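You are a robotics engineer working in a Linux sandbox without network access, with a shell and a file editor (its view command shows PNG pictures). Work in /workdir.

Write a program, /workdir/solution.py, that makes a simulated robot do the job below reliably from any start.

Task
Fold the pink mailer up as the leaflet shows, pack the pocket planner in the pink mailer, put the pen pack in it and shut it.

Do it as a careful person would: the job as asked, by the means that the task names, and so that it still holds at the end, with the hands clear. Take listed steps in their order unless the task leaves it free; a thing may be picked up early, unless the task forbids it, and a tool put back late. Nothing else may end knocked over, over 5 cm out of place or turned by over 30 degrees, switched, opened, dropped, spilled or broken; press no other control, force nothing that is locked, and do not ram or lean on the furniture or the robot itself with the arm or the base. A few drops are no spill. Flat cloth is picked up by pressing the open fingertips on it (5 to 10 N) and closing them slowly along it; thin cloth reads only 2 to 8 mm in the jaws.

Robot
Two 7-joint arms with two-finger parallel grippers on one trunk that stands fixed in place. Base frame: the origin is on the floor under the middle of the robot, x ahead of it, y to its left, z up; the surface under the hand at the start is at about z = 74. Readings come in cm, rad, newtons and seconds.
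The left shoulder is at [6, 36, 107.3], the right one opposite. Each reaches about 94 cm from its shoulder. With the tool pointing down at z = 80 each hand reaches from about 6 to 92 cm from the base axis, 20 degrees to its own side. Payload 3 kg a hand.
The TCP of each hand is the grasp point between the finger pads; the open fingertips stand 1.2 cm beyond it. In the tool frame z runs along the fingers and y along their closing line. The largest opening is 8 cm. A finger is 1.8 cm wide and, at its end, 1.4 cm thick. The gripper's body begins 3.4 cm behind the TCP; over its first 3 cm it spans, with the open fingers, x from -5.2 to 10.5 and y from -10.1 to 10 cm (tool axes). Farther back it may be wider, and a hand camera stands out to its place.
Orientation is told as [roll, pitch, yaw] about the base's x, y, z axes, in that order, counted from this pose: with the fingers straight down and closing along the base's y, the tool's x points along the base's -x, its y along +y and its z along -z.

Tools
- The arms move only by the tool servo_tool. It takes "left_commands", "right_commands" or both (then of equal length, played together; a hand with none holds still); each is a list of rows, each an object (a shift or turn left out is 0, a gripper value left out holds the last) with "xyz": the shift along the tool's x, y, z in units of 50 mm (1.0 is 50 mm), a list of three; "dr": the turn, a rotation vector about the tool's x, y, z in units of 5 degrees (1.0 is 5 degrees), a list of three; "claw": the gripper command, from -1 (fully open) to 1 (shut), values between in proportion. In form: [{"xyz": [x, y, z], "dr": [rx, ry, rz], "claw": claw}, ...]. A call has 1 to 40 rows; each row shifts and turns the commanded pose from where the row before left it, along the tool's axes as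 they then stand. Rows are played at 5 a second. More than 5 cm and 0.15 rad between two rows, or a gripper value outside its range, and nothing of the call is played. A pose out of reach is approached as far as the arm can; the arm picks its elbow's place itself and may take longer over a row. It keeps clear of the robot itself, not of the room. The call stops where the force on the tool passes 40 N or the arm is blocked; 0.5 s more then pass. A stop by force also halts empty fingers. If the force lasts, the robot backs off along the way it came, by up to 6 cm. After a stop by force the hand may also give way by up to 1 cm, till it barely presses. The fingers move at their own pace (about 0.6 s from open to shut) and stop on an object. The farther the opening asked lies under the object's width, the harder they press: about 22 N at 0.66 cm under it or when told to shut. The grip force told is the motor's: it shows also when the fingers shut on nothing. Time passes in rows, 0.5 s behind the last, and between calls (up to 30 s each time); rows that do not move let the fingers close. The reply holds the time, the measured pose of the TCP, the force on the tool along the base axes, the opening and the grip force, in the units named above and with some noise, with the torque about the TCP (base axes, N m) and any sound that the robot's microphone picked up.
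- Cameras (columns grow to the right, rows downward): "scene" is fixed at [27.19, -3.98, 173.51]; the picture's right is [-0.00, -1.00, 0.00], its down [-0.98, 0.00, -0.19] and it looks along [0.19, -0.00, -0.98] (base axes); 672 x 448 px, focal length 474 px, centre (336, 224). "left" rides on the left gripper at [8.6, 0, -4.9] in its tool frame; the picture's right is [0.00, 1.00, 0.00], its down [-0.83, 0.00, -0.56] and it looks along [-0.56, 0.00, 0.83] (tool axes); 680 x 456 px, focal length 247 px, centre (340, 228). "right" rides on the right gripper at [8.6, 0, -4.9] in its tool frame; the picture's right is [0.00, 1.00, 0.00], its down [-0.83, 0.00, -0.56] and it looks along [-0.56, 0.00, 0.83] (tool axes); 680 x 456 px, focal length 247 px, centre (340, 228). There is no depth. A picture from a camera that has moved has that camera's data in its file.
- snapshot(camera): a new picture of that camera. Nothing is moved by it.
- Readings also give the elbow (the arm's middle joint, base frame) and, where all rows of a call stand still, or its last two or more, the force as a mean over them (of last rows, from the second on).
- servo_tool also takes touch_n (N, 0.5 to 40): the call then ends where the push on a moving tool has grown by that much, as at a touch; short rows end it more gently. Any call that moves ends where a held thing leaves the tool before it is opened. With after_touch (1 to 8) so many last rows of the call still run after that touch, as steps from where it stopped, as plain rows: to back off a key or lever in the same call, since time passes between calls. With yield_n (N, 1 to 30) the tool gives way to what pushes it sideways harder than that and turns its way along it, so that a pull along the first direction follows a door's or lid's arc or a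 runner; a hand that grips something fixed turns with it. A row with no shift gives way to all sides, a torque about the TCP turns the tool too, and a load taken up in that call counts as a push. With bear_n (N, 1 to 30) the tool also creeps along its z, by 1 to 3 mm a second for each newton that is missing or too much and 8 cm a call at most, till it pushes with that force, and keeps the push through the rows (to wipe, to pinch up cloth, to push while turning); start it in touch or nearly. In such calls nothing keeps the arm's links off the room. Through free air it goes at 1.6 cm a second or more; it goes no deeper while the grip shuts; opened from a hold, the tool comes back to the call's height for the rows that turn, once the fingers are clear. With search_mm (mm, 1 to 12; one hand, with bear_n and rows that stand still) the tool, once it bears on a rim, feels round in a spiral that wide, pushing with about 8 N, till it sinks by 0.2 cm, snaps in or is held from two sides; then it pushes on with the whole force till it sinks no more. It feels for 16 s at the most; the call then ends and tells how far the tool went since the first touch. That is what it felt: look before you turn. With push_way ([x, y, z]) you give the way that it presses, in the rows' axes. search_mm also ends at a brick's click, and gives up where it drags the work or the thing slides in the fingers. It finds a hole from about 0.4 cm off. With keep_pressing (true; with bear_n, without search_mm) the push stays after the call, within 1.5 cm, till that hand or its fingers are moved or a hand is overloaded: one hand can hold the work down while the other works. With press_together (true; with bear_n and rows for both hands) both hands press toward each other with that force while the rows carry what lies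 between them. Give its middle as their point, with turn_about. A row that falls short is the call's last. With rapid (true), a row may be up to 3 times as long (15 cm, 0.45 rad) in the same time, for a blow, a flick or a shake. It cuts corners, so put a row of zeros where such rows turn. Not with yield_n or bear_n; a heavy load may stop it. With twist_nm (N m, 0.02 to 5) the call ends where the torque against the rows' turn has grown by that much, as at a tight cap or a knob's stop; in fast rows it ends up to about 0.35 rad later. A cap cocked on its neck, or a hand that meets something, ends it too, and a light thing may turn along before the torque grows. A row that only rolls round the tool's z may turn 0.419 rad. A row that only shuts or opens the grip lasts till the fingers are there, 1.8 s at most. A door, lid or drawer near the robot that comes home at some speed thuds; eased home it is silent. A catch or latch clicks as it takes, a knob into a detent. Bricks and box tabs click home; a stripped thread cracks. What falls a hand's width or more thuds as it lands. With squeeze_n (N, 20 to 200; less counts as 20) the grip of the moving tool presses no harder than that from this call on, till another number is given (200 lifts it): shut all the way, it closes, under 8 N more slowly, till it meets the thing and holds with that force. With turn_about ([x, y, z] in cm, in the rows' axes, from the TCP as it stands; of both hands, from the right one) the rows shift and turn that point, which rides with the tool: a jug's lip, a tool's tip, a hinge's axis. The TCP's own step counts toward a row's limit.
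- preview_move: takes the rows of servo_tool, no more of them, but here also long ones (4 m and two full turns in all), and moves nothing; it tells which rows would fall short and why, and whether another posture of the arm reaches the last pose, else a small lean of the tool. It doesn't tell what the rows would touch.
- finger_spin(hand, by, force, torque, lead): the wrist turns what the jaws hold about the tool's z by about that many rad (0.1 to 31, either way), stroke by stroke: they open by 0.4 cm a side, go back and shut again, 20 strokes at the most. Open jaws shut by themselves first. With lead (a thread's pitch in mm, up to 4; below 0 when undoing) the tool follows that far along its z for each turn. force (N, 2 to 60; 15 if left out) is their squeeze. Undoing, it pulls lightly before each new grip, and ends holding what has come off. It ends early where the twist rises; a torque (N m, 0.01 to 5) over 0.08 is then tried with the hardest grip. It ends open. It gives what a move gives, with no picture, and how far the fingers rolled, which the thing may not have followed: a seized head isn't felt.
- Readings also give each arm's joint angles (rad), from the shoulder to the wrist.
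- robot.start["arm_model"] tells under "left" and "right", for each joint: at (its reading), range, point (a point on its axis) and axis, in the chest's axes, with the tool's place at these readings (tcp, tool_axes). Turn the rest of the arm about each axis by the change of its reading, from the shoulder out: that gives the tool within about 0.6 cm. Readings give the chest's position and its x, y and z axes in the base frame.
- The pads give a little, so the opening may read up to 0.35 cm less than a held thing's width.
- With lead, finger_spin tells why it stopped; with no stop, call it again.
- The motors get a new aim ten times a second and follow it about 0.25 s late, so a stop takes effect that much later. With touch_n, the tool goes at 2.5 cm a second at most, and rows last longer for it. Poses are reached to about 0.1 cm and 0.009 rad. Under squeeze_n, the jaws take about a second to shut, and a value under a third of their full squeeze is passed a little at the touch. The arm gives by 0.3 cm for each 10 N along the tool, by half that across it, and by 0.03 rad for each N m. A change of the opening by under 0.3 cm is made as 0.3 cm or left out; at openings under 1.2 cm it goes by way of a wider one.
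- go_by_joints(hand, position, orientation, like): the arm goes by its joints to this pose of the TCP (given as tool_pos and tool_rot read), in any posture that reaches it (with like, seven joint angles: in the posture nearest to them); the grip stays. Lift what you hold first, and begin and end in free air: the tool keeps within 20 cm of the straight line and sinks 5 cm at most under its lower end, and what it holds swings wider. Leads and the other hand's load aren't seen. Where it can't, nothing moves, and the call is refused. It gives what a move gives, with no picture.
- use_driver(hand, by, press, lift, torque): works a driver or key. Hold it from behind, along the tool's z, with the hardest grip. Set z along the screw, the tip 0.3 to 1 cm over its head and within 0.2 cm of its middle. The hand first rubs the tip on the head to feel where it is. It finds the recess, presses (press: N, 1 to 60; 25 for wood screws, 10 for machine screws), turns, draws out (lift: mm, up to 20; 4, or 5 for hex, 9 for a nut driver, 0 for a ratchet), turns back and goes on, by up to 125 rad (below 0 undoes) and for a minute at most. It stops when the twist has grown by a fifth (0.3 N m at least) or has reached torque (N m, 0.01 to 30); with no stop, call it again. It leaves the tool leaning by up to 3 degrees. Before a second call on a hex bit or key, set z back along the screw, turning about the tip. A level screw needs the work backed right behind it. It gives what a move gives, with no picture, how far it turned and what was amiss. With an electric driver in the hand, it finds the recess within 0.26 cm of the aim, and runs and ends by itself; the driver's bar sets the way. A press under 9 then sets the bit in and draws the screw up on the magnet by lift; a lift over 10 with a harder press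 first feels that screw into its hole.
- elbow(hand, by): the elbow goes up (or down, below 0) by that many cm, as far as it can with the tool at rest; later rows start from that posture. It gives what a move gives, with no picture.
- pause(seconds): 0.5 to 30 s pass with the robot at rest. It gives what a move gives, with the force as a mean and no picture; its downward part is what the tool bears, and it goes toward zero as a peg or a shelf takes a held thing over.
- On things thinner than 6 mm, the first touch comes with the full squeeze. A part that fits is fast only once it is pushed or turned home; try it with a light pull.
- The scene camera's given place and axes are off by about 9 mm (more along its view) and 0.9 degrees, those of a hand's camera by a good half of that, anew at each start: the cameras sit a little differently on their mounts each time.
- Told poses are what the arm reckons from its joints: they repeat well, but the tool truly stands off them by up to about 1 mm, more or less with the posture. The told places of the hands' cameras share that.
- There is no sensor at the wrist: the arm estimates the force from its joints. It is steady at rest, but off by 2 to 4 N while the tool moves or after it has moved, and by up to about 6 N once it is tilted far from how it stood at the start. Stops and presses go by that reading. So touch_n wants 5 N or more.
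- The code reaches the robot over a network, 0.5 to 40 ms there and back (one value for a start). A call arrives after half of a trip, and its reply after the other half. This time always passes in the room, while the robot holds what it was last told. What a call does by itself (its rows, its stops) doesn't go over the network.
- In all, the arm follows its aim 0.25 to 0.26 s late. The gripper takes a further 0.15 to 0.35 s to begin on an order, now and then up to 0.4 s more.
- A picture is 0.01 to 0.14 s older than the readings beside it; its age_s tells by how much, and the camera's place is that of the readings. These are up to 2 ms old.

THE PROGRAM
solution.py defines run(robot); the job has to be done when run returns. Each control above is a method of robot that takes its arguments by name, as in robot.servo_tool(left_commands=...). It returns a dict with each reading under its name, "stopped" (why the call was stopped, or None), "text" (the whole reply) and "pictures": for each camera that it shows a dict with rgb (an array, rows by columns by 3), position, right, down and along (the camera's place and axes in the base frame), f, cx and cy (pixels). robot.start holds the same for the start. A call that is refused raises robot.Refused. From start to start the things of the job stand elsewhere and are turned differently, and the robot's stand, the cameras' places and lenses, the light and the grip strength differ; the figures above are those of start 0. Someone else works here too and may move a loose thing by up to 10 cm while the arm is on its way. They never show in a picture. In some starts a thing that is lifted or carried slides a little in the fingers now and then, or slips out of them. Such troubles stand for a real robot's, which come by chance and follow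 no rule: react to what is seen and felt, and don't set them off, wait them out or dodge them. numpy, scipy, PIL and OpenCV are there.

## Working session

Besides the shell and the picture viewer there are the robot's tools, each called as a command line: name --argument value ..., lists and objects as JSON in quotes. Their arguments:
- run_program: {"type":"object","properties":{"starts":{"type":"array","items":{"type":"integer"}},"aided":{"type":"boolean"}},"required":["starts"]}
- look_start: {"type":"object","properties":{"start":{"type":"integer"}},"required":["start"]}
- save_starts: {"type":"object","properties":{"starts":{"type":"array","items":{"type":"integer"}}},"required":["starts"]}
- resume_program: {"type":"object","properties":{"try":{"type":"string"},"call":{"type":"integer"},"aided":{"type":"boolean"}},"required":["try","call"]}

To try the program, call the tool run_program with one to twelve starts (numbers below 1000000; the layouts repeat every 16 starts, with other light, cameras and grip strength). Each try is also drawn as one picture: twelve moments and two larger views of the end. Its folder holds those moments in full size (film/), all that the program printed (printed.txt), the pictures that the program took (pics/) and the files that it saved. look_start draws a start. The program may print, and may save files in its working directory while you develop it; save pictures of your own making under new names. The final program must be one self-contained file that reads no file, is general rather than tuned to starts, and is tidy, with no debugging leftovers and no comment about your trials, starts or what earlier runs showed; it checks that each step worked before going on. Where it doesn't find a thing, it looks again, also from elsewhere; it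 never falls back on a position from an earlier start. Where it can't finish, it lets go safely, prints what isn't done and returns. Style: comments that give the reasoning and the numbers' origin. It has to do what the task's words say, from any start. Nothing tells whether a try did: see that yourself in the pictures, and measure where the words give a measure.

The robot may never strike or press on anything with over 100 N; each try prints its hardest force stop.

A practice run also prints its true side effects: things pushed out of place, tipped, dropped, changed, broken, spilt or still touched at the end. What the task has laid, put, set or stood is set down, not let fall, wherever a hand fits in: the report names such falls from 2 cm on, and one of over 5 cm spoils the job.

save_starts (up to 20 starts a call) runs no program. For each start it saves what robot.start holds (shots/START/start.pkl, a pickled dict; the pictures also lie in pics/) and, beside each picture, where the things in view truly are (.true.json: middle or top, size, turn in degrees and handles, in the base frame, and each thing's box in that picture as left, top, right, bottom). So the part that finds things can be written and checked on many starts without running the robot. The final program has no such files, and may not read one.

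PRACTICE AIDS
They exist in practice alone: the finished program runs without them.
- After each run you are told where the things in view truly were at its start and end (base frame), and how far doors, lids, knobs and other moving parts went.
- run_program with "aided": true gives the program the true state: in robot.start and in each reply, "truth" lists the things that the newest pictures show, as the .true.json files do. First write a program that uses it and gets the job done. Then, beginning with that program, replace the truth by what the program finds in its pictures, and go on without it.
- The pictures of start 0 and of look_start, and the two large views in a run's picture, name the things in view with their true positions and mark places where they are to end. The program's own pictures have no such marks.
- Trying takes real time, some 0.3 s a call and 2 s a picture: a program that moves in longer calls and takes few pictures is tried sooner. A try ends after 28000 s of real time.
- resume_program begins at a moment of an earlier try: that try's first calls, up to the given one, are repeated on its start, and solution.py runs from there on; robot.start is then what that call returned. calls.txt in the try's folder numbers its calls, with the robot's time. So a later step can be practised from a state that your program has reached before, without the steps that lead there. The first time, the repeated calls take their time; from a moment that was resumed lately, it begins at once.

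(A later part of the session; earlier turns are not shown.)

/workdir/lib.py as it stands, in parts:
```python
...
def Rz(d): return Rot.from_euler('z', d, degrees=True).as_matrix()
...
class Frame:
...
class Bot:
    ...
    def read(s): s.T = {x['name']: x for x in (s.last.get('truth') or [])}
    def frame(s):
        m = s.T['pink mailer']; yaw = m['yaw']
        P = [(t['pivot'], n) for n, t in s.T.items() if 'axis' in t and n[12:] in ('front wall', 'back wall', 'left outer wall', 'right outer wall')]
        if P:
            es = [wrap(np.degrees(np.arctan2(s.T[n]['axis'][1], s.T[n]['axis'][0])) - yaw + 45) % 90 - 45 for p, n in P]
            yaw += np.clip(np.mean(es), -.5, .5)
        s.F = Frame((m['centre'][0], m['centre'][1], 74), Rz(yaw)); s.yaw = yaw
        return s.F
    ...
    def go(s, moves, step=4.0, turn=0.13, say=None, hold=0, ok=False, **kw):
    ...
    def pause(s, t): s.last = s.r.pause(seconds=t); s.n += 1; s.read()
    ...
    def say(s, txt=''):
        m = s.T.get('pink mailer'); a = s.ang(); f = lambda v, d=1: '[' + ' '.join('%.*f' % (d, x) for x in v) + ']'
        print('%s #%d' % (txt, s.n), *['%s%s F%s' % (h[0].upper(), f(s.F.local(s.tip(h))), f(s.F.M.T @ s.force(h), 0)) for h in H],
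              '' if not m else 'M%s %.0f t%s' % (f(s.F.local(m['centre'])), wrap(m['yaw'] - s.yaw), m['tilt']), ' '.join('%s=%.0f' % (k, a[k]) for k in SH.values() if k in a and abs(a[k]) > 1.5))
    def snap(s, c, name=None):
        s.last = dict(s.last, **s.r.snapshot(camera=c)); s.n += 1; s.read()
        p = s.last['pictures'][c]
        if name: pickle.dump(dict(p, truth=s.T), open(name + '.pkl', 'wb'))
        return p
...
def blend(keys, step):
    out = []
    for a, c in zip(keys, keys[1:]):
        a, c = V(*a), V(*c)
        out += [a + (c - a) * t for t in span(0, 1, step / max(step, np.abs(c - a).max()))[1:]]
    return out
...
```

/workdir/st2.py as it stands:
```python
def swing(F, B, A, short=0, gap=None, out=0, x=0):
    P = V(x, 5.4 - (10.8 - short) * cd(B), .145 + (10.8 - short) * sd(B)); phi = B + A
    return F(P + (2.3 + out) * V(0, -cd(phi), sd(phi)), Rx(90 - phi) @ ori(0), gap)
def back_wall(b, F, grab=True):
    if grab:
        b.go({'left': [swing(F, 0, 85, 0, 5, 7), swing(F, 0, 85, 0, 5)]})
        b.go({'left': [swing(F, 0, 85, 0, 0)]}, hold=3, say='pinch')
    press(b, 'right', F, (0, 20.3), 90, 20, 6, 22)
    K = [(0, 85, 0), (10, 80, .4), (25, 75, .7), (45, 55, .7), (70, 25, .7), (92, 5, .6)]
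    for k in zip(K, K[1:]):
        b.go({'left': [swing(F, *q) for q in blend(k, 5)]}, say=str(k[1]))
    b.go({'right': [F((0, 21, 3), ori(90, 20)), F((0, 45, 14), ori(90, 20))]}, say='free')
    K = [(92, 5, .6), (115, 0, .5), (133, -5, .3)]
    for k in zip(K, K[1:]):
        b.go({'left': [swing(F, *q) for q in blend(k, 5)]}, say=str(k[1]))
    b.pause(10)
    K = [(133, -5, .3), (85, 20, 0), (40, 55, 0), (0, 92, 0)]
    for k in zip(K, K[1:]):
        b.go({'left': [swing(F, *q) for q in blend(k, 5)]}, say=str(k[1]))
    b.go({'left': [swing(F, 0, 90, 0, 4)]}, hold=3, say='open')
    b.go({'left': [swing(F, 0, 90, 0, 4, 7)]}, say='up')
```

run_program --starts '[1]' --aided true

```text
start 1: the program ran to its end; ended at 107 s after 46 calls; force stops 0; side effects: order box front is still touched; order box lid is still touched; picture: runs/038_start1/film.png
truly, at the start (base frame, cm): pink mailer middle [54.0, 7.7, 74.1], turned 6.0 degrees; pocket planner middle [54.4, -24.8, 75.2], turned -108.0 degrees; pink mailer inside top [54.0, 8.1, 74.3], turned 6.0 degrees; pen pack middle [63.6, -28.1, 75.2], turned -113.0 degrees; pink mailer back wall middle [53.1, 16.1, 74.1], turned to -0.0 degrees (shut 90.0, open 0.0); pink mailer lid middle [52.2, 24.2, 74.1], turned to -0.0 degrees (shut 90.0, open 0.0); pink mailer left back ear middle [42.3, 14.7, 74.1], turned to 0.0 degrees (shut 90.0, open 0.0); pink mailer right back ear middle [63.9, 17.1, 74.1], turned to 0.0 degrees (shut 90.0, open 0.0); pink mailer left lid wing middle [42.4, 23.2, 74.1], turned to 0.0 degrees (shut 90.0, open 0.0); pink mailer right lid wing middle [62.0, 25.3, 74.1], turned to 0.0 degrees (shut 90.0, open 0.0); pink mailer left outer wall middle [42.3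, 6.4, 74.1], turned to -0.0 degrees (shut 90.0, open 0.0); pink mailer tuck flap middle [51.3, 32.0, 74.1], turned to -0.0 degrees (shut 90.0, open 0.0); pink mailer right outer wall middle [65.8, 9.1, 74.1], turned to -0.0 degrees (shut 90.0, open 0.0); pink mailer left wall top middle [39.0, 6.1, 74.1], turned to 0.0 degrees (shut 90.0, open 0.0); pink mailer front wall middle [54.9, -0.5, 74.1], turned to 0.0 degrees (shut 90.0, open 0.0); pink mailer right wall top middle [69.0, 9.4, 74.1], turned to 0.0 degrees (shut 90.0, open 0.0)
truly, at the end (base frame, cm): pink mailer middle [53.2, 17.5, 79.5], turned 174.0 degrees; pink mailer inside top [53.2, 17.3, 79.1], turned 174.0 degrees; pink mailer front wall middle [53.3, 17.9, 87.7], turned to 16.7 degrees (shut 90.0, open 0.0); pink mailer tuck flap middle [51.3, -2.1, 74.1], turned to 0.2 degrees (shut 90.0, open 0.0); pink mailer lid middle [52.1, 5.7, 74.1], turned to -0.1 degrees (shut 90.0, open 0.0); pink mailer right lid wing middle [42.2, 6.6, 74.1], turned to 0.1 degrees (shut 90.0, open 0.0); pink mailer right front ear middle [42.4, 18.9, 87.6], turned to 0.1 degrees (shut 90.0, open 0.0); pink mailer left front ear middle [64.1, 16.8, 87.6], turned to 0.1 degrees (shut 90.0, open 0.0); pink mailer left lid wing middle [61.9, 4.7, 74.2], turned to 0.6 degrees (shut 90.0, open 0.0); pink mailer back wall middle [52.9, 13.8, 74.1], turned to 81.8 degrees (shut 90.0, open 0.0); pink mailer right outer wall middle [41.5, 18.6, 79.5], turned to 1.6 degrees (shut 90.0, open 0.0); pink mailer left outer wall middle [65.0, 16.3, 79.5], turned to 1.6 degrees (shut 90.0, open 0.0); pink mailer right back ear middle [42.1, 15.0, 74.1], turned to 0.1 degrees (shut 90.0, open 0.0); pink mailer left back ear middle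 [63.7, 12.9, 74.1], turned to 0.1 degrees (shut 90.0, open 0.0); pink mailer right wall top middle [38.2, 18.8, 79.5], turned to 0.1 degrees (shut 90.0, open 0.0); pink mailer left wall top middle [68.2, 15.9, 79.5], turned to 0.1 degrees (shut 90.0, open 0.0)
truly, parts that move: pink mailer back wall turns from 90 (shut) to 0 (open) degrees: -0 at the start, -0 to 81.8 on the way, 81.8 at the end; pink mailer lid turns from 90 (shut) to 0 (open) degrees: -0 at the start, -0.1 to 6.4 on the way, -0.1 at the end; pink mailer left back ear turns from 90 (shut) to 0 (open) degrees: 0 at the start, 0 to 0.1 on the way, 0.1 at the end; pink mailer right back ear turns from 90 (shut) to 0 (open) degrees: 0 at the start, 0 to 0.1 on the way, 0.1 at the end; pink mailer left lid wing turns from 90 (shut) to 0 (open) degrees: 0 at the start, 0 to 0.6 on the way, 0.6 at the end; pink mailer right lid wing turns from 90 (shut) to 0 (open) degrees: 0 at the start, 0 to 0.1 on the way, 0.1 at the end; pink mailer left outer wall turns from 90 (shut) to 0 (open) degrees: -0 at the start, -0 to 1.6 on the way, 1.6 at the end; pink mailer tuck flap turns from 90 (shut) to 0 (open) degrees: -0 at the start, -0 to 0.2 on the way, 0.2 at the end
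down #5 L[8.8 22.7 0.2] F[1 0 -1] R[-14.5 -7.2 0.1] F[-1 0 1] M[0.0 0.0 0.1] -0 t0 
slid #6 L[12.0 28.2 0.1] F[0 -0 -1] R[-11.5 -1.8 0.1] F[-1 -1 1] M[3.0 4.8 0.2] -1 t0 
turned #8 L[-12.6 22.9 0.2] F[0 1 -0] R[11.1 -6.9 0.1] F[-1 0 0] M[7.7 9.0 0.2] 75 t0 
[60.7 17.5 74. ] 81.38435181583588
down #15 L[14.7 -7.1 0.1] F[1 1 -1] R[-8.9 22.8 0.1] F[0 1 1] M[0.0 0.0 0.2] -0 t0 
slid #16 L[14.5 -6.9 0.1] F[1 1 -1] R[-9.1 23.0 0.1] F[1 1 0] M[0.0 0.0 0.2] -0 t0 
turned #18 L[9.5 22.5 0.2] F[2 2 -1] R[-17.6 -4.2 0.1] F[-2 -1 -1] M[3.6 7.7 0.2] 94 t0 
[53.5 22.2 74. ] 174.85723544211578
lift #31 L[-0.2 -9.0 3.4] F[-1 -3 -4] R[-0.1 2.5 0.6] F[4 8 19] M[-0.1 0.1 0.2] -1 t0 F=53
over #32 L[-0.2 -3.5 3.7] F[1 0 1] R[-0.2 2.5 0.6] F[4 7 19] M[-0.1 0.1 0.1] -1 t0 F=123
front #34 L[-0.1 -11.4 9.1] F[0 -1 -1] R[-0.2 2.4 0.6] F[2 6 19] M[-0.1 0.1 0.1] -1 t0 F=69
pinch #39 L[-0.1 -5.6 2.5] F[-1 -0 2] R[0.1 24.9 15.1] F[1 0 0] M[0.0 -0.1 0.2] -0 t0 F=85
(10, 80, 0.4) #42 L[-0.0 -5.2 4.2] F[1 -8 1] R[0.1 20.2 0.6] F[4 2 18] M[0.0 0.0 1.2] -0 t7 F=84 B=4 L=3
(25, 75, 0.7) #43 L[-0.0 -4.1 6.6] F[-1 -15 2] R[0.1 20.3 0.6] F[6 6 20] M[-0.0 0.3 2.6] 1 t19 F=85 B=13 L=6
(45, 55, 0.7) #44 L[-0.0 -1.8 9.7] F[-1 -10 6] R[0.1 20.3 0.6] F[5 6 19] M[-0.0 1.4 3.9] -0 t43 F=62 B=42
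(70, 25, 0.7) #45 L[-0.1 1.8 12.4] F[2 -10 13] R[0.1 20.3 0.6] F[5 6 19] M[-0.0 3.3 5.1] -0 t67 F=34 B=67
  NOTE 46 left hand out of reach, approached as far as the arm can: row 4 (row 4: the arm would meet the other arm; short by 0.8 cm and 0.0 rad)
(92, 5, 0.6) #46 L[-0.1 4.3 13.1] F[2 -6 16] R[0.1 20.3 0.6] F[5 6 19] M[-0.1 4.6 5.5] -0 t82 F=17 B=82 lO=2 rO=2
FAIL #46 L[-0.1 4.3 13.1] F[2 -6 16] R[0.1 20.3 0.6] F[5 6 19] M[-0.1 4.6 5.5] -0 t82 F=17 B=82 lO=2 rO=2
```

View /workdir/runs/038_start1/film.png

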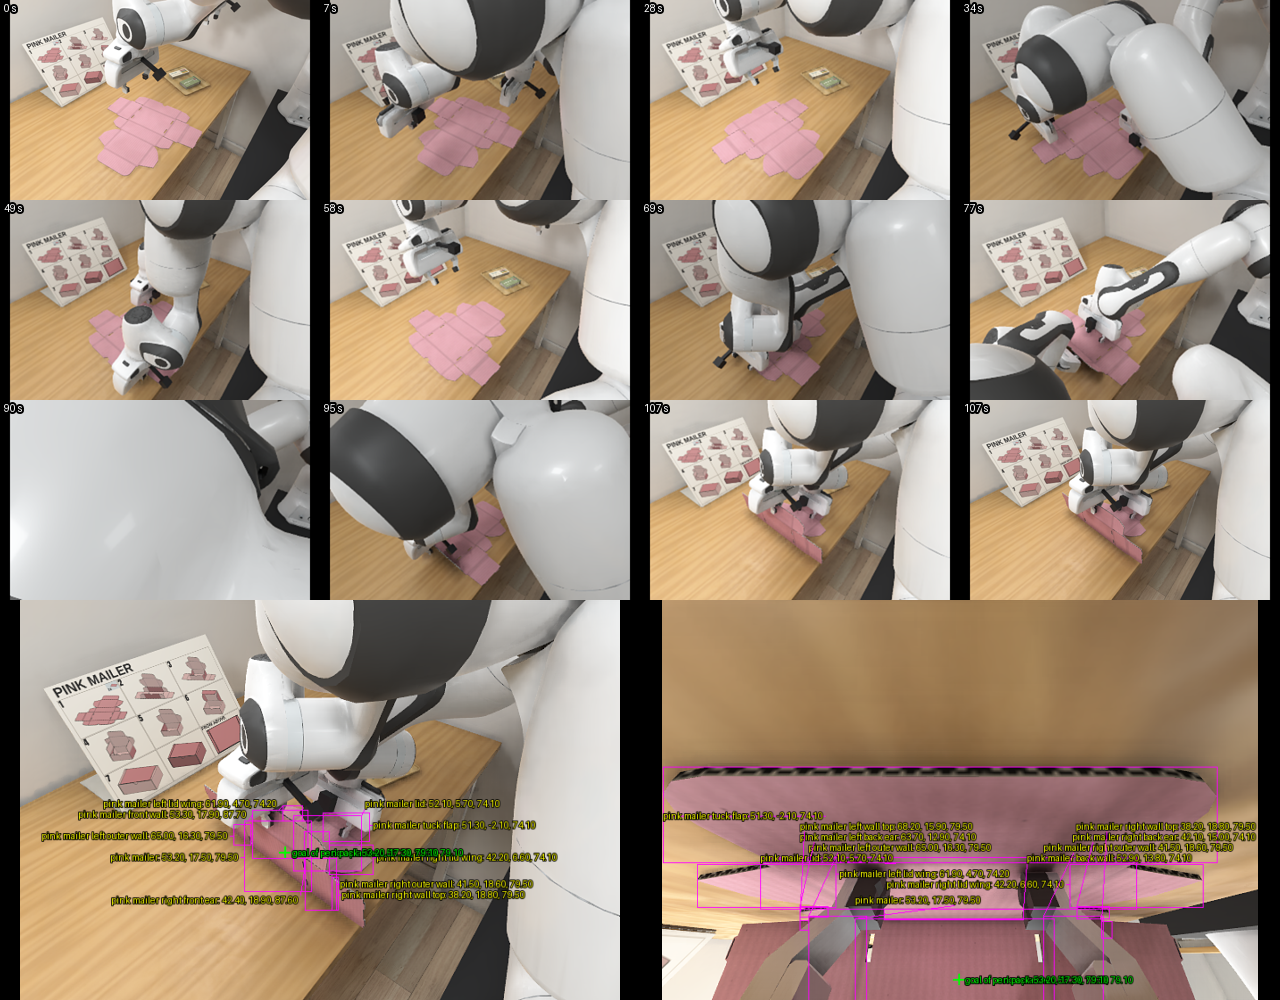

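```bash
cd /workdir; tail -14 runs/038_start1/calls.txt; ls runs/038_start1 runs/038_start1/film
```

```text
33 84.3 s pause
34 88.0 s servo_tool
35 89.5 s servo_tool
36 93.8 s servo_tool
37 93.8 s snapshot
38 95.3 s servo_tool
39 97.4 s servo_tool
40 98.9 s servo_tool
41 100.4 s servo_tool
42 101.4 s servo_tool
43 102.5 s servo_tool
44 103.8 s servo_tool
45 105.5 s servo_tool
46 106.8 s servo_tool
runs/038_start1:
calls.txt
film
film.png
pics
printed.txt
solution.py

runs/038_start1/film:
00_0s.png
01_7s.png
02_28s.png
03_34s.png
04_49s.png
05_58s.png
06_69s.png
07_77s.png
08_90s.png
09_95s.png
10_107s.png
11_107s.png
```

```bash
cd /workdir; python - <<'E'
s=open('st2.py').read()
s=s.replace("(25, 75, .7), (45, 55, .7), (70, 25, .7), (92, 5, .6)]","(25, 70, .5), (45, 45, .5), (65, 15, .5), (82, 0, .5)]").replace("K = [(92, 5, .6), (115, 0, .5), (133, -5, .3)]","K = [(82, 0, .5), (115, 0, .5), (135, -5, .3)]").replace("(133, -5, .3), (85","(135, -5, .3), (85")
open('st2.py','w').write(s)
E
cat > e18.py <<'E'
def main(b):
    F = b.frame()
    back_wall(b, F)
    b.snap('left'); b.say('end')
E
cat lib.py st1.py st2.py e18.py > solution.py
```

```text
(no output)
```

resume_program --try "038_start1" --call 37 --aided true

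```text
start 1: the program ran to its end; ended at 132 s after 19 calls; force stops 0; side effects: none; picture: runs/039_start1/film.png
truly, at the start (base frame, cm): pink mailer middle [54.0, 7.7, 74.1], turned 6.0 degrees; pocket planner middle [54.4, -24.8, 75.2], turned -108.0 degrees; pink mailer inside top [54.0, 8.1, 74.3], turned 6.0 degrees; pen pack middle [63.6, -28.1, 75.2], turned -113.0 degrees; pink mailer back wall middle [53.1, 16.1, 74.1], turned to -0.0 degrees (shut 90.0, open 0.0); pink mailer lid middle [52.2, 24.2, 74.1], turned to -0.0 degrees (shut 90.0, open 0.0); pink mailer left back ear middle [42.3, 14.7, 74.1], turned to 0.0 degrees (shut 90.0, open 0.0); pink mailer right back ear middle [63.9, 17.1, 74.1], turned to 0.0 degrees (shut 90.0, open 0.0); pink mailer left lid wing middle [42.4, 23.2, 74.1], turned to 0.0 degrees (shut 90.0, open 0.0); pink mailer right lid wing middle [62.0, 25.3, 74.1], turned to 0.0 degrees (shut 90.0, open 0.0); pink mailer left outer wall middle [42.3, 6.4, 74.1], turned to -0.0 degrees (shut 90.0, open 0.0); pink mailer tuck flap middle [51.3, 32.0, 74.1], turned to -0.0 degrees (shut 90.0, open 0.0); pink mailer right outer wall middle [65.8, 9.1, 74.1], turned to -0.0 degrees (shut 90.0, open 0.0); pink mailer left wall top middle [39.0, 6.1, 74.1], turned to 0.0 degrees (shut 90.0, open 0.0); pink mailer front wall middle [54.9, -0.5, 74.1], turned to 0.0 degrees (shut 90.0, open 0.0); pink mailer right wall top middle [69.0, 9.4, 74.1], turned to 0.0 degrees (shut 90.0, open 0.0)
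truly, at the end (base frame, cm): pink mailer middle [53.5, 20.9, 74.1], turned 175.0 degrees; pocket planner middle [54.4, -24.8, 75.2], turned -108.0 degrees; pink mailer inside top [53.5, 20.5, 74.3], turned 175.0 degrees; pen pack middle [63.6, -28.1, 75.2], turned -113.0 degrees; pink mailer front wall middle [54.3, 28.8, 75.6], turned to 30.4 degrees (shut 90.0, open 0.0); pink mailer right front ear middle [43.4, 29.7, 75.6], turned to 0.1 degrees (shut 90.0, open 0.0); pink mailer left front ear middle [65.1, 27.7, 75.6], turned to 0.1 degrees (shut 90.0, open 0.0); pink mailer back wall middle [52.9, 14.6, 76.9], turned to 70.4 degrees (shut 90.0, open 0.0); pink mailer lid middle [52.7, 11.9, 84.7], turned to 0.3 degrees (shut 90.0, open 0.0); pink mailer right outer wall middle [41.8, 22.0, 74.2], turned to 0.1 degrees (shut 90.0, open 0.0); pink mailer left outer wall middle [65.3, 19.8, 74.2], turned to 0.0 degrees (shut 90.0, open 0.0); order tray middle [58.9, -26.4, 74.5], turned -110.0 degrees; pink mailer right lid wing middle [42.9, 12.8, 84.7], turned to 0.1 degrees (shut 90.0, open 0.0); pink mailer right back ear middle [42.1, 15.6, 76.8], turned to 0.0 degrees (shut 90.0, open 0.0); pink mailer left lid wing middle [62.5, 11.0, 84.7], turned to 0.6 degrees (shut 90.0, open 0.0); pink mailer left back ear middle [63.8, 13.6, 76.8], turned to 0.1 degrees (shut 90.0, open 0.0)
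truly, parts that move: pink mailer back wall turns from 90 (shut) to 0 (open) degrees: -0 at the start, -0 to 135.9 on the way, 70.4 at the end; pink mailer lid turns from 90 (shut) to 0 (open) degrees: -0 at the start, -0.1 to 7.7 on the way, 0.3 at the end; pink mailer left back ear turns from 90 (shut) to 0 (open) degrees: 0 at the start, -0.4 to 0.2 on the way, 0.1 at the end; pink mailer right back ear turns from 90 (shut) to 0 (open) degrees: 0 at the start, -0.3 to 0.1 on the way, 0 at the end; pink mailer left lid wing turns from 90 (shut) to 0 (open) degrees: 0 at the start, 0 to 0.6 on the way, 0.6 at the end; pink mailer right lid wing turns from 90 (shut) to 0 (open) degrees: 0 at the start, 0 to 0.1 on the way, 0.1 at the end; pink mailer left outer wall turns from 90 (shut) to 0 (open) degrees: -0 at the start, -0.7 to 1.1 on the way, 0 at the end; pink mailer tuck flap turns from 90 (shut) to 0 (open) degrees: -0 at the start, -0 to 0.3 on the way, 0.3 at the end
pinch #2 L[0.0 -5.6 2.6] F[-1 2 2] R[0.1 24.9 15.1] F[1 0 0] M[0.0 -0.1 0.2] -0 t0 F=85
(10, 80, 0.4) #5 L[0.1 -5.2 4.2] F[-0 -9 1] R[-0.0 20.3 0.6] F[5 2 21] M[0.0 -0.1 1.2] 1 t7 F=84 B=4 L=3
(25, 70, 0.5) #6 L[0.1 -4.4 6.9] F[-0 -14 2] R[-0.1 20.3 0.6] F[4 3 20] M[-0.0 0.2 2.7] 1 t19 F=79 B=12 L=8
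(45, 45, 0.5) #7 L[0.0 -2.4 9.9] F[-1 -9 6] R[-0.1 20.4 0.6] F[5 3 21] M[-0.0 1.3 3.8] -0 t42 F=51 B=42
(65, 15, 0.5) #8 L[0.0 0.2 12.2] F[3 -9 10] R[-0.1 20.4 0.6] F[5 4 22] M[-0.1 2.8 5.0] -0 t63 F=20 B=63
(82, 0, 0.5) #9 L[0.0 3.5 13.2] F[3 -6 16] R[-0.1 20.4 0.6] F[4 3 20] M[-0.0 4.5 5.5] -0 t81 F=2 B=81
free #10 L[0.0 3.5 13.2] F[5 -4 17] R[0.1 45.0 14.1] F[0 0 -2] M[-0.0 4.5 5.5] -0 t81 F=2 B=82
(115, 0, 0.5) #11 L[-0.1 11.0 12.2] F[-1 3 16] R[0.1 45.0 14.1] F[0 -1 -1] M[-0.1 7.6 5.1] 1 t114 F=2 B=114
(135, -5, 0.3) #12 L[-0.0 14.3 9.4] F[-3 1 5] R[0.1 44.9 14.1] F[-0 -0 -2] M[0.0 8.6 4.0] 1 t137 F=-6 B=136
(85, 20, 0) #14 L[0.0 5.1 13.3] F[-3 0 2] R[0.0 45.0 14.1] F[-0 -0 -2] M[-0.0 4.4 5.5] -0 t89 F=16 B=89
(40, 55, 0) #15 L[-0.0 -2.7 9.4] F[-0 -0 1] R[0.1 44.9 14.1] F[-1 -0 -2] M[-0.0 1.2 3.6] -0 t39 F=56 B=68
(0, 92, 0) #16 L[0.0 -5.3 2.5] F[-0 1 -0] R[0.1 44.9 14.1] F[-1 -0 -1] M[0.0 -0.1 0.2] -0 t0 F=92 B=68
open #17 L[-0.0 -5.4 2.4] F[-0 1 -1] R[0.0 44.9 14.1] F[-0 -0 -1] M[-0.0 1.3 0.8] 1 t7 F=33 B=68
up #18 L[0.0 -5.4 9.4] F[-1 1 0] R[0.0 44.9 14.1] F[-0 0 -2] M[-0.0 1.2 0.1] 1 t0 F=30 B=70
end #19 L[0.0 -5.4 9.4] F[-1 1 0] R[0.0 44.9 14.1] F[-0 0 -2] M[-0.0 1.2 0.1] 1 t0 F=30 B=70
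```

```bash
cd /workdir; tail -20 runs/039_start1/calls.txt | tr '\n' ';'
cat > e18.py <<'E'
def main(b):
    F = Frame((53.5, 22.2, 74), Rz(174.857)); b.F = F; b.yaw = 174.857
    def sw(*K):
        b.go({'left': [swing(F, *q) for q in blend(K, 5)]}, say=str(K[-1]))
    hi, mid, lo = (135, -5, .3), (85, 20, 0), (45, 45, 0)
    b.say(); sw(mid, lo); b.pause(10); b.say()
    for i in range(2): sw(lo, mid, hi); sw(hi, mid, lo)
    sw(lo, mid, hi); b.pause(30); b.say(); sw(hi, mid, lo)
    sw(lo, mid, hi); sw(hi, (143, -12, .3)); sw((143, -12, .3), (150, -18, .3)); b.pause(5); sw((150, -18, .3), hi, mid, lo)
E
cat lib.py st1.py st2.py e18.py > solution.py
```

```text
37 93.8 s snapshot;38 95.2 s servo_tool;39 97.3 s servo_tool;40 98.9 s servo_tool;41 100.5 s servo_tool;42 101.4 s servo_tool;43 102.5 s servo_tool;44 104.0 s servo_tool;45 105.8 s servo_tool;46 107.1 s servo_tool;47 109.3 s servo_tool;48 111.2 s servo_tool;49 112.5 s servo_tool;50 123.0 s pause;51 125.6 s servo_tool;52 127.9 s servo_tool;53 130.0 s servo_tool;54 131.3 s servo_tool;55 132.3 s servo_tool;56 132.3 s snapshot;
```

resume_program --try "039_start1" --call 51 --aided true

```text
start 1: the program ran to its end; ended at 210 s after 14 calls; force stops 0; side effects: order box front is still touched; picture: runs/040_start1/film.png
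truly, at the start (base frame, cm): pink mailer middle [54.0, 7.7, 74.1], turned 6.0 degrees; pocket planner middle [54.4, -24.8, 75.2], turned -108.0 degrees; pink mailer inside top [54.0, 8.1, 74.3], turned 6.0 degrees; pen pack middle [63.6, -28.1, 75.2], turned -113.0 degrees; pink mailer back wall middle [53.1, 16.1, 74.1], turned to -0.0 degrees (shut 90.0, open 0.0); pink mailer lid middle [52.2, 24.2, 74.1], turned to -0.0 degrees (shut 90.0, open 0.0); pink mailer left back ear middle [42.3, 14.7, 74.1], turned to 0.0 degrees (shut 90.0, open 0.0); pink mailer right back ear middle [63.9, 17.1, 74.1], turned to 0.0 degrees (shut 90.0, open 0.0); pink mailer left lid wing middle [42.4, 23.2, 74.1], turned to 0.0 degrees (shut 90.0, open 0.0); pink mailer right lid wing middle [62.0, 25.3, 74.1], turned to 0.0 degrees (shut 90.0, open 0.0); pink mailer left outer wall middle [42.3, 6.4, 74.1], turned to -0.0 degrees (shut 90.0, open 0.0); pink mailer tuck flap middle [51.3, 32.0, 74.1], turned to -0.0 degrees (shut 90.0, open 0.0); pink mailer right outer wall middle [65.8, 9.1, 74.1], turned to -0.0 degrees (shut 90.0, open 0.0); pink mailer left wall top middle [39.0, 6.1, 74.1], turned to 0.0 degrees (shut 90.0, open 0.0); pink mailer front wall middle [54.9, -0.5, 74.1], turned to 0.0 degrees (shut 90.0, open 0.0); pink mailer right wall top middle [69.0, 9.4, 74.1], turned to 0.0 degrees (shut 90.0, open 0.0)
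truly, at the end (base frame, cm): pink mailer middle [53.3, 20.6, 77.9], turned 175.0 degrees; pocket planner middle [54.4, -24.8, 75.2], turned -108.0 degrees; pink mailer inside top [53.3, 20.2, 77.7], turned 175.0 degrees; pen pack middle [63.6, -28.1, 75.2], turned -113.0 degrees; pink mailer front wall middle [53.7, 24.5, 84.5], turned to 46.1 degrees (shut 90.0, open 0.0); pink mailer right front ear middle [42.8, 25.4, 84.4], turned to 0.1 degrees (shut 90.0, open 0.0); pink mailer left front ear middle [64.5, 23.6, 84.4], turned to 0.1 degrees (shut 90.0, open 0.0); pink mailer back wall middle [52.8, 14.0, 75.6], turned to 70.3 degrees (shut 90.0, open 0.0); pink mailer right outer wall middle [41.6, 21.6, 77.9], turned to 0.3 degrees (shut 90.0, open 0.0); pink mailer left outer wall middle [65.1, 19.6, 77.9], turned to 0.3 degrees (shut 90.0, open 0.0); pink mailer right wall top middle [38.3, 21.8, 77.9], turned to 0.1 degrees (shut 90.0, open 0.0); pink mailer left wall top middle [68.4, 19.3, 77.9], turned to 0.1 degrees (shut 90.0, open 0.0); pink mailer right back ear middle [42.0, 15.1, 75.5], turned to 0.1 degrees (shut 90.0, open 0.0); pink mailer left back ear middle [63.6, 13.3, 75.5], turned to 0.1 degrees (shut 90.0, open 0.0); pink mailer lid middle [52.2, 7.2, 79.9], turned to 8.6 degrees (shut 90.0, open 0.0); order tray middle [58.9, -26.4, 74.5], turned -110.0 degrees
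truly, parts that move: pink mailer back wall turns from 90 (shut) to 0 (open) degrees: -0 at the start, -0 to 140.3 on the way, 70.3 at the end; pink mailer lid turns from 90 (shut) to 0 (open) degrees: -0 at the start, -0.1 to 22.8 on the way, 8.6 at the end; pink mailer left back ear turns from 90 (shut) to 0 (open) degrees: 0 at the start, -5.6 to 0.2 on the way, 0.1 at the end; pink mailer right back ear turns from 90 (shut) to 0 (open) degrees: 0 at the start, -5.6 to 0.1 on the way, 0.1 at the end; pink mailer left lid wing turns from 90 (shut) to 0 (open) degrees: 0 at the start, 0 to 0.6 on the way, 0.5 at the end; pink mailer right lid wing turns from 90 (shut) to 0 (open) degrees: 0 at the start, 0 to 0.1 on the way, 0.1 at the end; pink mailer left outer wall turns from 90 (shut) to 0 (open) degrees: -0 at the start, -2.2 to 1.1 on the way, 0.3 at the end; pink mailer tuck flap turns from 90 (shut) to 0 (open) degrees: -0 at the start, -0 to 0.3 on the way, 0.3 at the end
 #0 L[-0.1 5.1 13.3] F[-3 0 2] R[0.4 45.1 14.1] F[-0 -0 -2] M[-0.1 4.5 5.5] -1 t89 F=16 B=89
(45, 45, 0) #1 L[-0.0 -2.2 9.9] F[-1 1 -1] R[0.4 45.1 14.1] F[-0 -1 -1] M[-0.1 1.7 3.9] 0 t43 F=47 B=68
 #2 L[0.1 -2.3 10.0] F[-0 1 -1] R[0.4 45.1 14.1] F[-1 -1 -1] M[0.1 1.6 3.9] 0 t43 F=47 B=68
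(135, -5, 0.3) #3 L[-0.0 14.4 9.4] F[-1 -1 6] R[0.4 45.1 14.1] F[-1 -0 -1] M[0.0 8.6 4.0] 1 t138 F=-7 B=136 L=2
(45, 45, 0) #4 L[0.1 -2.2 10.0] F[0 -0 0] R[0.4 45.1 14.1] F[-1 -0 -1] M[0.0 1.7 3.9] 0 t43 F=47 B=68
(135, -5, 0.3) #5 L[0.0 14.4 9.4] F[-1 -1 3] R[0.4 45.1 14.1] F[0 -0 -2] M[0.1 8.7 3.9] 1 t138 F=-7 B=136 L=2
(45, 45, 0) #6 L[0.1 -2.3 10.0] F[0 1 1] R[0.4 45.1 14.1] F[1 -1 -0] M[0.1 1.6 3.9] 0 t43 F=47 B=68
(135, -5, 0.3) #7 L[0.0 14.4 9.4] F[-1 -1 4] R[0.4 45.1 14.1] F[0 -0 -1] M[0.1 8.7 4.0] 0 t138 F=-7 B=136 L=2
 #8 L[0.0 14.4 9.4] F[-1 -1 4] R[0.4 45.1 14.1] F[0 -0 -1] M[0.0 8.7 4.0] 0 t138 F=-7 B=136 L=2
(45, 45, 0) #9 L[0.1 -2.2 10.0] F[1 1 0] R[0.4 45.1 14.1] F[1 -0 -1] M[0.1 1.6 3.9] 0 t43 F=47 B=68
(135, -5, 0.3) #10 L[0.0 14.3 9.5] F[-2 -0 6] R[0.4 45.1 14.1] F[0 -0 -1] M[0.0 8.6 4.0] 0 t137 F=-6 B=136
(143, -12, 0.3) #11 L[-0.0 15.6 8.6] F[-1 3 13] R[0.4 45.1 14.1] F[0 -0 -1] M[0.1 9.3 3.9] 0 t147 F=-14 B=139 L=8 lb=-2 rb=-2 lO=-2 rO=-2
(150, -18, 0.3) #12 L[0.0 16.2 7.4] F[-2 3 9] R[0.4 45.1 14.1] F[0 0 -1] M[0.1 9.3 4.0] 0 t163 F=-29 B=140 L=23 lb=-4 rb=-4 lO=-2 rO=-2
(45, 45, 0) #14 L[0.1 -2.3 10.0] F[-3 -1 -0] R[0.4 45.1 14.1] F[0 0 -1] M[0.1 1.6 3.9] 0 t43 F=46 B=70 L=9
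```

```bash
cd /workdir; for f in runs/*/printed.txt; do n=$(grep -cE "(rf|lf|rb|lb)=[0-9]{2,}" $f); [ $n -gt 0 ] && echo $f $n; done; grep -lE "ear" runs/*/printed.txt; for f in runs/*/printed.txt; do grep -oE " F=[0-9]{2,3}" $f | tr -d '\n' | sed "s|^|${f:5:3}|;s/ F=/ /g"; echo; done | grep .
```

```text
runs/003_start8/printed.txt
runs/030_start1/printed.txt
runs/034_start1/printed.txt
runs/036_start1/printed.txt
010 10
011 14 22 32 11 11
012 11 11 19 28 42 60 28 65 42 68 35 35 35
013 10 50 88 50 47 114 60 57 57 57
014 89 43 43 114 57 114 67 134 72 143 78 152 84 159 90 90
015 89 43 43 80
038 53 123 69 85 84 85 62 34 17 17
039 85 84 79 51 20 16 56 92 33 30 30
040 16 47 47 47 47 47 46
```

```bash
cd /workdir; for r in 013 014 015; do cut -c1-170 runs/${r}_start1/printed.txt | tail -22; sed -n '/^def run/,$p' runs/${r}_start1/solution.py | cut -c1-220 | head -30; done
```

```text
in #2 L[-0.13 -0.62  0.75] F[-3.2  3.4 18.8] g6.0 R[  0.01 -12.16   0.2 ] F[-0.3 -5.1  1.5] g6.0 M[0.  0.  0.1] 6 t0 F=10
50 #3 L[-0.11 -0.57  0.74] F[-4.5  6.2 19.8] g6.0 R[-0.02 -9.3   3.17] F[ 0.1 -2.  -3.6] g6.0 M[0.  0.  0.1] 6 t0 F=50
90 #4 L[-0.1  -0.57  0.75] F[-2.9  4.5 18.6] g6.0 R[ 0.01 -6.37  4.46] F[ 1.5 -3.1 -2.4] g6.0 M[0.  0.  0.1] 6 t0 F=88
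back #5 L[-0.1  -0.57  0.74] F[-3.2  4.7 19.5] g6.0 R[-0.02 -9.35  3.21] F[ 0.5 -0.4 -2.7] g6.0 M[0.  0.  0.1] 6 t0 F=50
hold #6 L[-0.13  2.31  0.62] F[-4.7  1.4 19.2] g6.0 R[-0.   -9.3   3.21] F[ 0.6 -0.2 -2.2] g6.0 M[-0.1  0.4  0.1] 6 t0 F=47
120 #7 L[-0.13  2.32  0.62] F[-4.6  1.3 19.6] g6.0 R[-0.   -3.92  3.93] F[ 1.4 -4.3  0. ] g6.0 M[-0.1  0.4  0.1] 6 t0 F=114
let go #8 L[-0.1   7.91  5.04] F[ 0.5  0.3 -1.3] g6.0 R[ 0.   -3.81  3.83] F[ 0.6 -0.6 -1.1] g6.0 M[-0.2  4.9  0.2] 6 t0 F=60
150 #9 L[-0.12  7.9   5.03] F[ 0.8 -0.4 -1.3] g6.0 R[ 0.05 -2.1   2.38] F[ 0.1 -0.1 -1.1] g6.0 M[-0.2  6.7  0.2] 6 t0 F=57
back #10 L[-0.12  7.85  5.02] F[-0.2 -1.3 -1. ] g6.0 R[ 0.01 -7.45  4.2 ] F[ 0.9 -0.2 -0.9] g6.0 M[-0.2  6.7  0.2] 6 t0 F=57
wait #11 L[-0.12  7.86  5.02] F[-0.1 -1.3 -0.9] g6.0 R[ 0.01 -7.58  4.18] F[ 0.5 -0.2 -1.1] g6.0 M[-0.2  6.7  0.2] 6 t0 F=57
def run(robot):
    b = Bot(robot); b.frame()
    L = ori(90, 27, 90)
    b.cmd['left'] = b.W((0, -.5, -.1), L)[:2]
    g = 6
    C = V(-.9, 0, 0)
    def P(a, r): return V(0, -5.4 - r * cd(a) - .15 * sd(a), .15 + r * sd(a) - .15 * cd(a))
    def R(a): return ori(-90, min(np.interp(a, [20, 50], [0, 40]), 172 - a), -90)
    b.go(right=[((0, -13, 3), ori(-90), g), ((0, -13, .3), ori(-90), g)], step=1)
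    b.go(right=[at(P(11, 5.7) - V(0, 0, .9), R(0), C)], step=.3, say='in')
    def E(a):   # edge lies 0.9 up the finger's face
        return at(P(a, 5.7), R(a), C + V(0, 0, -.9))
    b.go(right=[E(a) for a in range(15, 51, 5)], step=.5, say='50')
    b.go(right=[at(P(a, 4.8), R(a), C) for a in range(55, 91, 5)], step=.5, say='90')
    b.go(right=[at(P(a, 4.8), R(a), C) for a in range(85, 49, -5)], step=.5, say='back')
    L = ori(90, 20, 90)
    b.go(left=[((0, -.5, 2, ), L), ((0, 2.5, 2), L), ((0, 2.5, 1), L), ((0, 2.5, -.2), L)], step=.5, say='hold')
    b.go(right=[at(P(a, 4.8), R(a), C) for a in range(55, 121, 5)], step=.5, say='120')
    b.go(left=[((0, 2.5, 1.5), L), ((0, 8, 5), L)], step=.5, say='let go')
    b.go(right=[at(P(a, 4.8), R(a), C) for a in range(125, 151, 5)], step=.5, say='150')
    b.go(right=[at(P(a, 4.8), R(a), C) for a in range(145, 74, -5)], step=.5, say='back')
    b.go(right=[at(P(74, 4.8), R(74), C)], hold=30, say='wait')
90 #4 L[-0.1  -0.54  0.75] F[-3.4  4.3 18.4] g6.0 R[-0.03 -6.28  4.49] F[ 1.5 -3.4 -1.9] g6.0 M[0.  0.  0.1] 6 t0 F=89
back #5 L[-0.1  -0.54  0.75] F[-3.1  4.7 18.5] g6.0 R[ -0.03 -10.9    2.78] F[ 1.3 -0.1 -1.7] g6.0 M[0.  0.  0.1] 6 t0 F=43
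hold #6 L[-0.14  2.84  0.71] F[-6.1  0.2 20.9] g6.0 R[ -0.04 -10.91   2.79] F[ 0.9  0.1 -1.7] g6.0 M[0.  0.  0.1] 6 t0 F=43
to 115 #7 L[-0.13  2.84  0.71] F[-6.3  0.5 21.3] g6.0 R[-0.02 -4.26  4.06] F[ 0.7 -2.8  0.6] g6.0 M[0.  0.  0.1] 6 t0 F=114
back #8 L[-0.12  2.84  0.71] F[-5.8  0.8 21.5] g6.0 R[-0.03 -9.28  3.17] F[ 0.2  0.4 -0.5] g6.0 M[0.  0.  0.1] 6 t0 F=57
to 115 #9 L[-0.11  2.84  0.71] F[-5.4  0.3 20.7] g6.0 R[ 0.02 -4.26  4.09] F[-0.2 -3.1  0.1] g6.0 M[0.  0.  0.1] 6 t0 F=114
back #10 L[-0.07  2.86  0.7 ] F[-4.8  0.5 21.1] g6.0 R[-0.   -9.31  3.18] F[-0.3 -0.3 -1.1] g6.0 M[ 0.1 -0.   0.1] 6 t0 F=67
to 135 #11 L[-0.06  2.86  0.7 ] F[-3.9 -1.  20.1] g6.0 R[-0.01 -2.92  3.18] F[-0.8 -2.6 -1.2] g6.0 M[ 0.1 -0.   0.1] 6 t0 F=134
back #12 L[-0.06  2.86  0.69] F[-4.2  1.5 20.8] g6.0 R[-0.01 -8.63  3.64] F[ 0.8 -0.1 -0.7] g6.0 M[ 0.1 -0.   0.1] 6 t0 F=72
to 150 #13 L[-0.05  2.85  0.69] F[-3.   0.6 19.2] g6.0 R[ 0.13 -2.46  2.68] F[-0.6 -8.5  8. ] g6.0 M[ 0.1 -0.   0.1] 6 t0 F=143 lf=-17 rf=-17
back #14 L[-0.04  2.86  0.69] F[-4.2  1.8 21.4] g6.0 R[ 0.02 -8.21  3.87] F[ 0.6  0.  -1. ] g6.0 M[ 0.1 -0.   0.1] 6 t0 F=78 lf=-6 rf=-6
to 165 #15 L[-0.01  2.87  0.69] F[-2.4  1.6 19.6] g6.0 R[ 0.06 -2.09  2.2 ] F[ -6.  -10.8  16.1] g6.0 M[0.1 0.1 0.1] 6 t0 F=152 lf=-42 rf=-42
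back #16 L[-0.    2.87  0.69] F[-3.1  1.6 20.4] g6.0 R[-0.04 -7.87  4.11] F[ 1.6 -0.2 -1.3] g6.0 M[0.1 0.1 0.1] 6 t0 F=84 lf=-27 rf=-27
to 175 #17 L[0.01 2.87 0.7 ] F[-2.2  1.2 19.6] g6.0 R[ 0.06 -1.82  1.65] F[-5.7 -9.8 14.8] g6.0 M[0.1 0.1 0.1] 6 t0 F=159 lf=-72 rf=-72
back #18 L[0.01 2.87 0.69] F[-3.   1.5 20.7] g6.0 R[-0.   -7.43  4.19] F[ 0.3 -0.5 -1.6] g6.0 M[0.1 0.1 0.1] 6 t0 F=90 lf=-35 rf=-35
wait #19 L[0.03 2.86 0.71] F[-0.9 -0.7 19.8] g6.0 R[ 0.02 -7.5   4.23] F[ 0.3 -0.6 -2.2] g6.0 M[0.1 0.1 0.1] 6 t0 F=90 lf=-35 rf=-35
def run(robot):
    b = Bot(robot); b.frame()
    L = ori(90, 27, 90)
    b.cmd['left'] = b.W((0, -.5, -.1), L)[:2]
    g = 6
    C = V(-.9, 0, 0)
    def P(a, r): return V(0, -5.4 - r * cd(a) - .15 * sd(a), .15 + r * sd(a) - .15 * cd(a))
    def R(a): return ori(-90, np.interp(a, [20, 50, 130, 160], [0, 40, 40, 22]), -90)
    def A(a):
        lam = np.interp(a, [20, 50, 130, 160], [0, 40, 40, 22])
        w = at(P(a, 4.8), R(a), C)
        return (w[0] + V(0, -sd(a), -cd(a)) * 1.8 * max(0, sd(a + lam - 180)), w[1], None)
    b.go(right=[((0, -13, 3), ori(-90), g), ((0, -13, .3), ori(-90), g)], step=1)
    b.go(right=[at(P(11, 5.7) - V(0, 0, .9), R(0), C)], step=.3)
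    def E(a):   # edge lies 0.9 up the finger's face
        return at(P(a, 5.7), R(a), C + V(0, 0, -.9))
    b.go(right=[E(a) for a in range(15, 51, 5)], step=.5)
    b.go(right=[A(a) for a in range(55, 91, 5)], step=.5, say='90')
    b.go(right=[A(a) for a in range(85, 49, -5)] + [at(P(45, 5.5), R(50), C), at(P(35, 5.8), R(50), C)], step=.5, say='back')
    L = ori(90, 25, 90)
    b.go(left=[((0, -.5, 2, ), L), ((0, 3, 2), L), ((0, 3, 1), L), ((0, 3, -.2), L)], step=.5, say='hold')
    cur = 45
    for top, wait in ((115, 0), (115, 20), (135, 0), (150, 0), (165, 0), (175, 0)):
        b.go(right=[A(a) for a in range(cur, top + 1, 5)], step=.5, say='to %d' % top)
        if wait: robot.pause(seconds=wait)
        cur = int(top * .45) // 5 * 5
        b.go(right=[A(a) for a in range(top, cur - 1, -5)], step=.5, say='back')
    robot.pause(seconds=30); b.go(right=[A(cur)], say='wait')
90 #4 L[-0.1  -0.57  0.74] F[-3.   4.4 18.8] g6.0 R[ 0.04 -6.31  4.51] F[ 1.4 -3.2 -2.2] g6.0 M[0.  0.  0.1] 6 t0 F=89
back #5 L[-0.1  -0.57  0.75] F[-3.1  4.3 19.3] g6.0 R[ -0.02 -10.91   2.77] F[ 1.7 -0.4 -1.5] g6.0 M[0.  0.  0.1] 6 t0 F=43
hold #6 L[-0.21  2.82  0.69] F[-6.   0.5 21.4] g6.0 R[ -0.02 -10.91   2.78] F[ 1.4 -0.1 -1.8] g6.0 M[0.  0.  0.1] 6 t0 F=43
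135 0 134.3 {'F': 68.1, 'B': 0.0, 'lf': -0.2, 'rf': -0.2, 'lb': 0.0, 'rb': 0.0, 'lO': 0.0, 'rO': 0.0, 'L': -0.0, 'lT': -0.0, 'rT': -0.0, 'lW': 0.0} 53.0
135 0 133.7 {'F': 71.6, 'B': 0.0, 'lf': -0.2, 'rf': -0.2, 'lb': 0.0, 'rb': 0.0, 'lO': 0.0, 'rO': 0.0, 'L': -0.0, 'lT': -0.0, 'rT': -0.0, 'lW': -0.0} 60.5
135 0 133.8 {'F': 73.9, 'B': 0.0, 'lf': -0.2, 'rf': -0.2, 'lb': 0.0, 'rb': 0.0, 'lO': 0.0, 'rO': 0.0, 'L': -0.0, 'lT': -0.0, 'rT': -0.0, 'lW': -0.0} 67.9
135 5 134.3 {'F': 79.1, 'B': 0.0, 'lf': -0.4, 'rf': -0.4, 'lb': 0.0, 'rb': 0.0, 'lO': 0.0, 'rO': 0.0, 'L': -0.0, 'lT': -0.0, 'rT': -0.0, 'lW': -0.0} 80.9
135 10 134.1 {'F': 79.6, 'B': 0.0, 'lf': -0.4, 'rf': -0.4, 'lb': 0.0, 'rb': 0.0, 'lO': 0.0, 'rO': 0.0, 'L': -0.0, 'lT': -0.0, 'rT': -0.0, 'lW': -0.0} 98.9
135 30 134.0 {'F': 79.6, 'B': 0.1, 'lf': -0.4, 'rf': -0.4, 'lb': 0.0, 'rb': 0.0, 'lO': 0.0, 'rO': 0.0, 'L': -0.0, 'lT': -0.0, 'rT': -0.0, 'lW': -0.0} 136.8
135 60 134.2 {'F': 79.6, 'B': 0.0, 'lf': -0.5, 'rf': -0.5, 'lb': 0.1, 'rb': 0.0, 'lO': 0.0, 'rO': 0.0, 'L': -0.0, 'lT': -0.0, 'rT': -0.0, 'lW': -0.0} 205.3
135 120 133.6 {'F': 79.8, 'B': 0.0, 'lf': -0.5, 'rf': -0.5, 'lb': 0.1, 'rb': 0.0, 'lO': 0.0, 'rO': 0.0, 'L': -0.0, 'lT': -0.0, 'rT': -0.0, 'lW': -0.0} 334.8
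wait #23 L[0.01 2.82 0.71] F[-0.9 -0.8 19.5] g6.0 R[-0.   -8.62  3.67] F[ 0.7  0.1 -0.8] g6.0 M[0.1 0.1 0.1] 6 t0 F=80
def run(robot):
    b = Bot(robot); b.frame()
    L = ori(90, 27, 90)
    b.cmd['left'] = b.W((0, -.5, -.1), L)[:2]
    g = 6
    C = V(-.9, 0, 0)
    def P(a, r): return V(0, -5.4 - r * cd(a) - .15 * sd(a), .15 + r * sd(a) - .15 * cd(a))
    def R(a): return ori(-90, np.interp(a, [20, 50, 130, 160], [0, 40, 40, 22]), -90)
    def A(a):
        lam = np.interp(a, [20, 50, 130, 160], [0, 40, 40, 22])
        w = at(P(a, 4.8), R(a), C)
        return (w[0] + V(0, -sd(a), -cd(a)) * 1.8 * max(0, sd(a + lam - 180)), w[1], None)
    b.go(right=[((0, -13, 3), ori(-90), g), ((0, -13, .3), ori(-90), g)], step=1)
    b.go(right=[at(P(11, 5.7) - V(0, 0, .9), R(0), C)], step=.3)
    def E(a):   # edge lies 0.9 up the finger's face
        return at(P(a, 5.7), R(a), C + V(0, 0, -.9))
    b.go(right=[E(a) for a in range(15, 51, 5)], step=.5)
    b.go(right=[A(a) for a in range(55, 91, 5)], step=.5, say='90')
    b.go(right=[A(a) for a in range(85, 49, -5)] + [at(P(45, 5.5), R(50), C), at(P(35, 5.8), R(50), C)], step=.5, say='back')
    L = ori(90, 25, 90)
    b.go(left=[((0, -.5, 2, ), L), ((0, 3, 2), L), ((0, 3, 1), L), ((0, 3, -.2), L)], step=.5, say='hold')
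    cur = 45
    for top, wait in ((135, 0), (135, 0), (135, 0), (135, 5), (135, 10), (135, 30), (135, 60), (135, 120)):
        b.go(right=[A(a) for a in range(cur, top + 1, 5)], step=.5)
        t = b.ang()['F']
        for w in [30] * (wait // 30) + [wait % 30]:
            if w: robot.pause(seconds=w)
        cur = 60
        b.go(right=[A(a) for a in range(top, cur - 1, -5)], step=.5)
        print(top, wait, t, b.ang(), b.last['time_s'])
```

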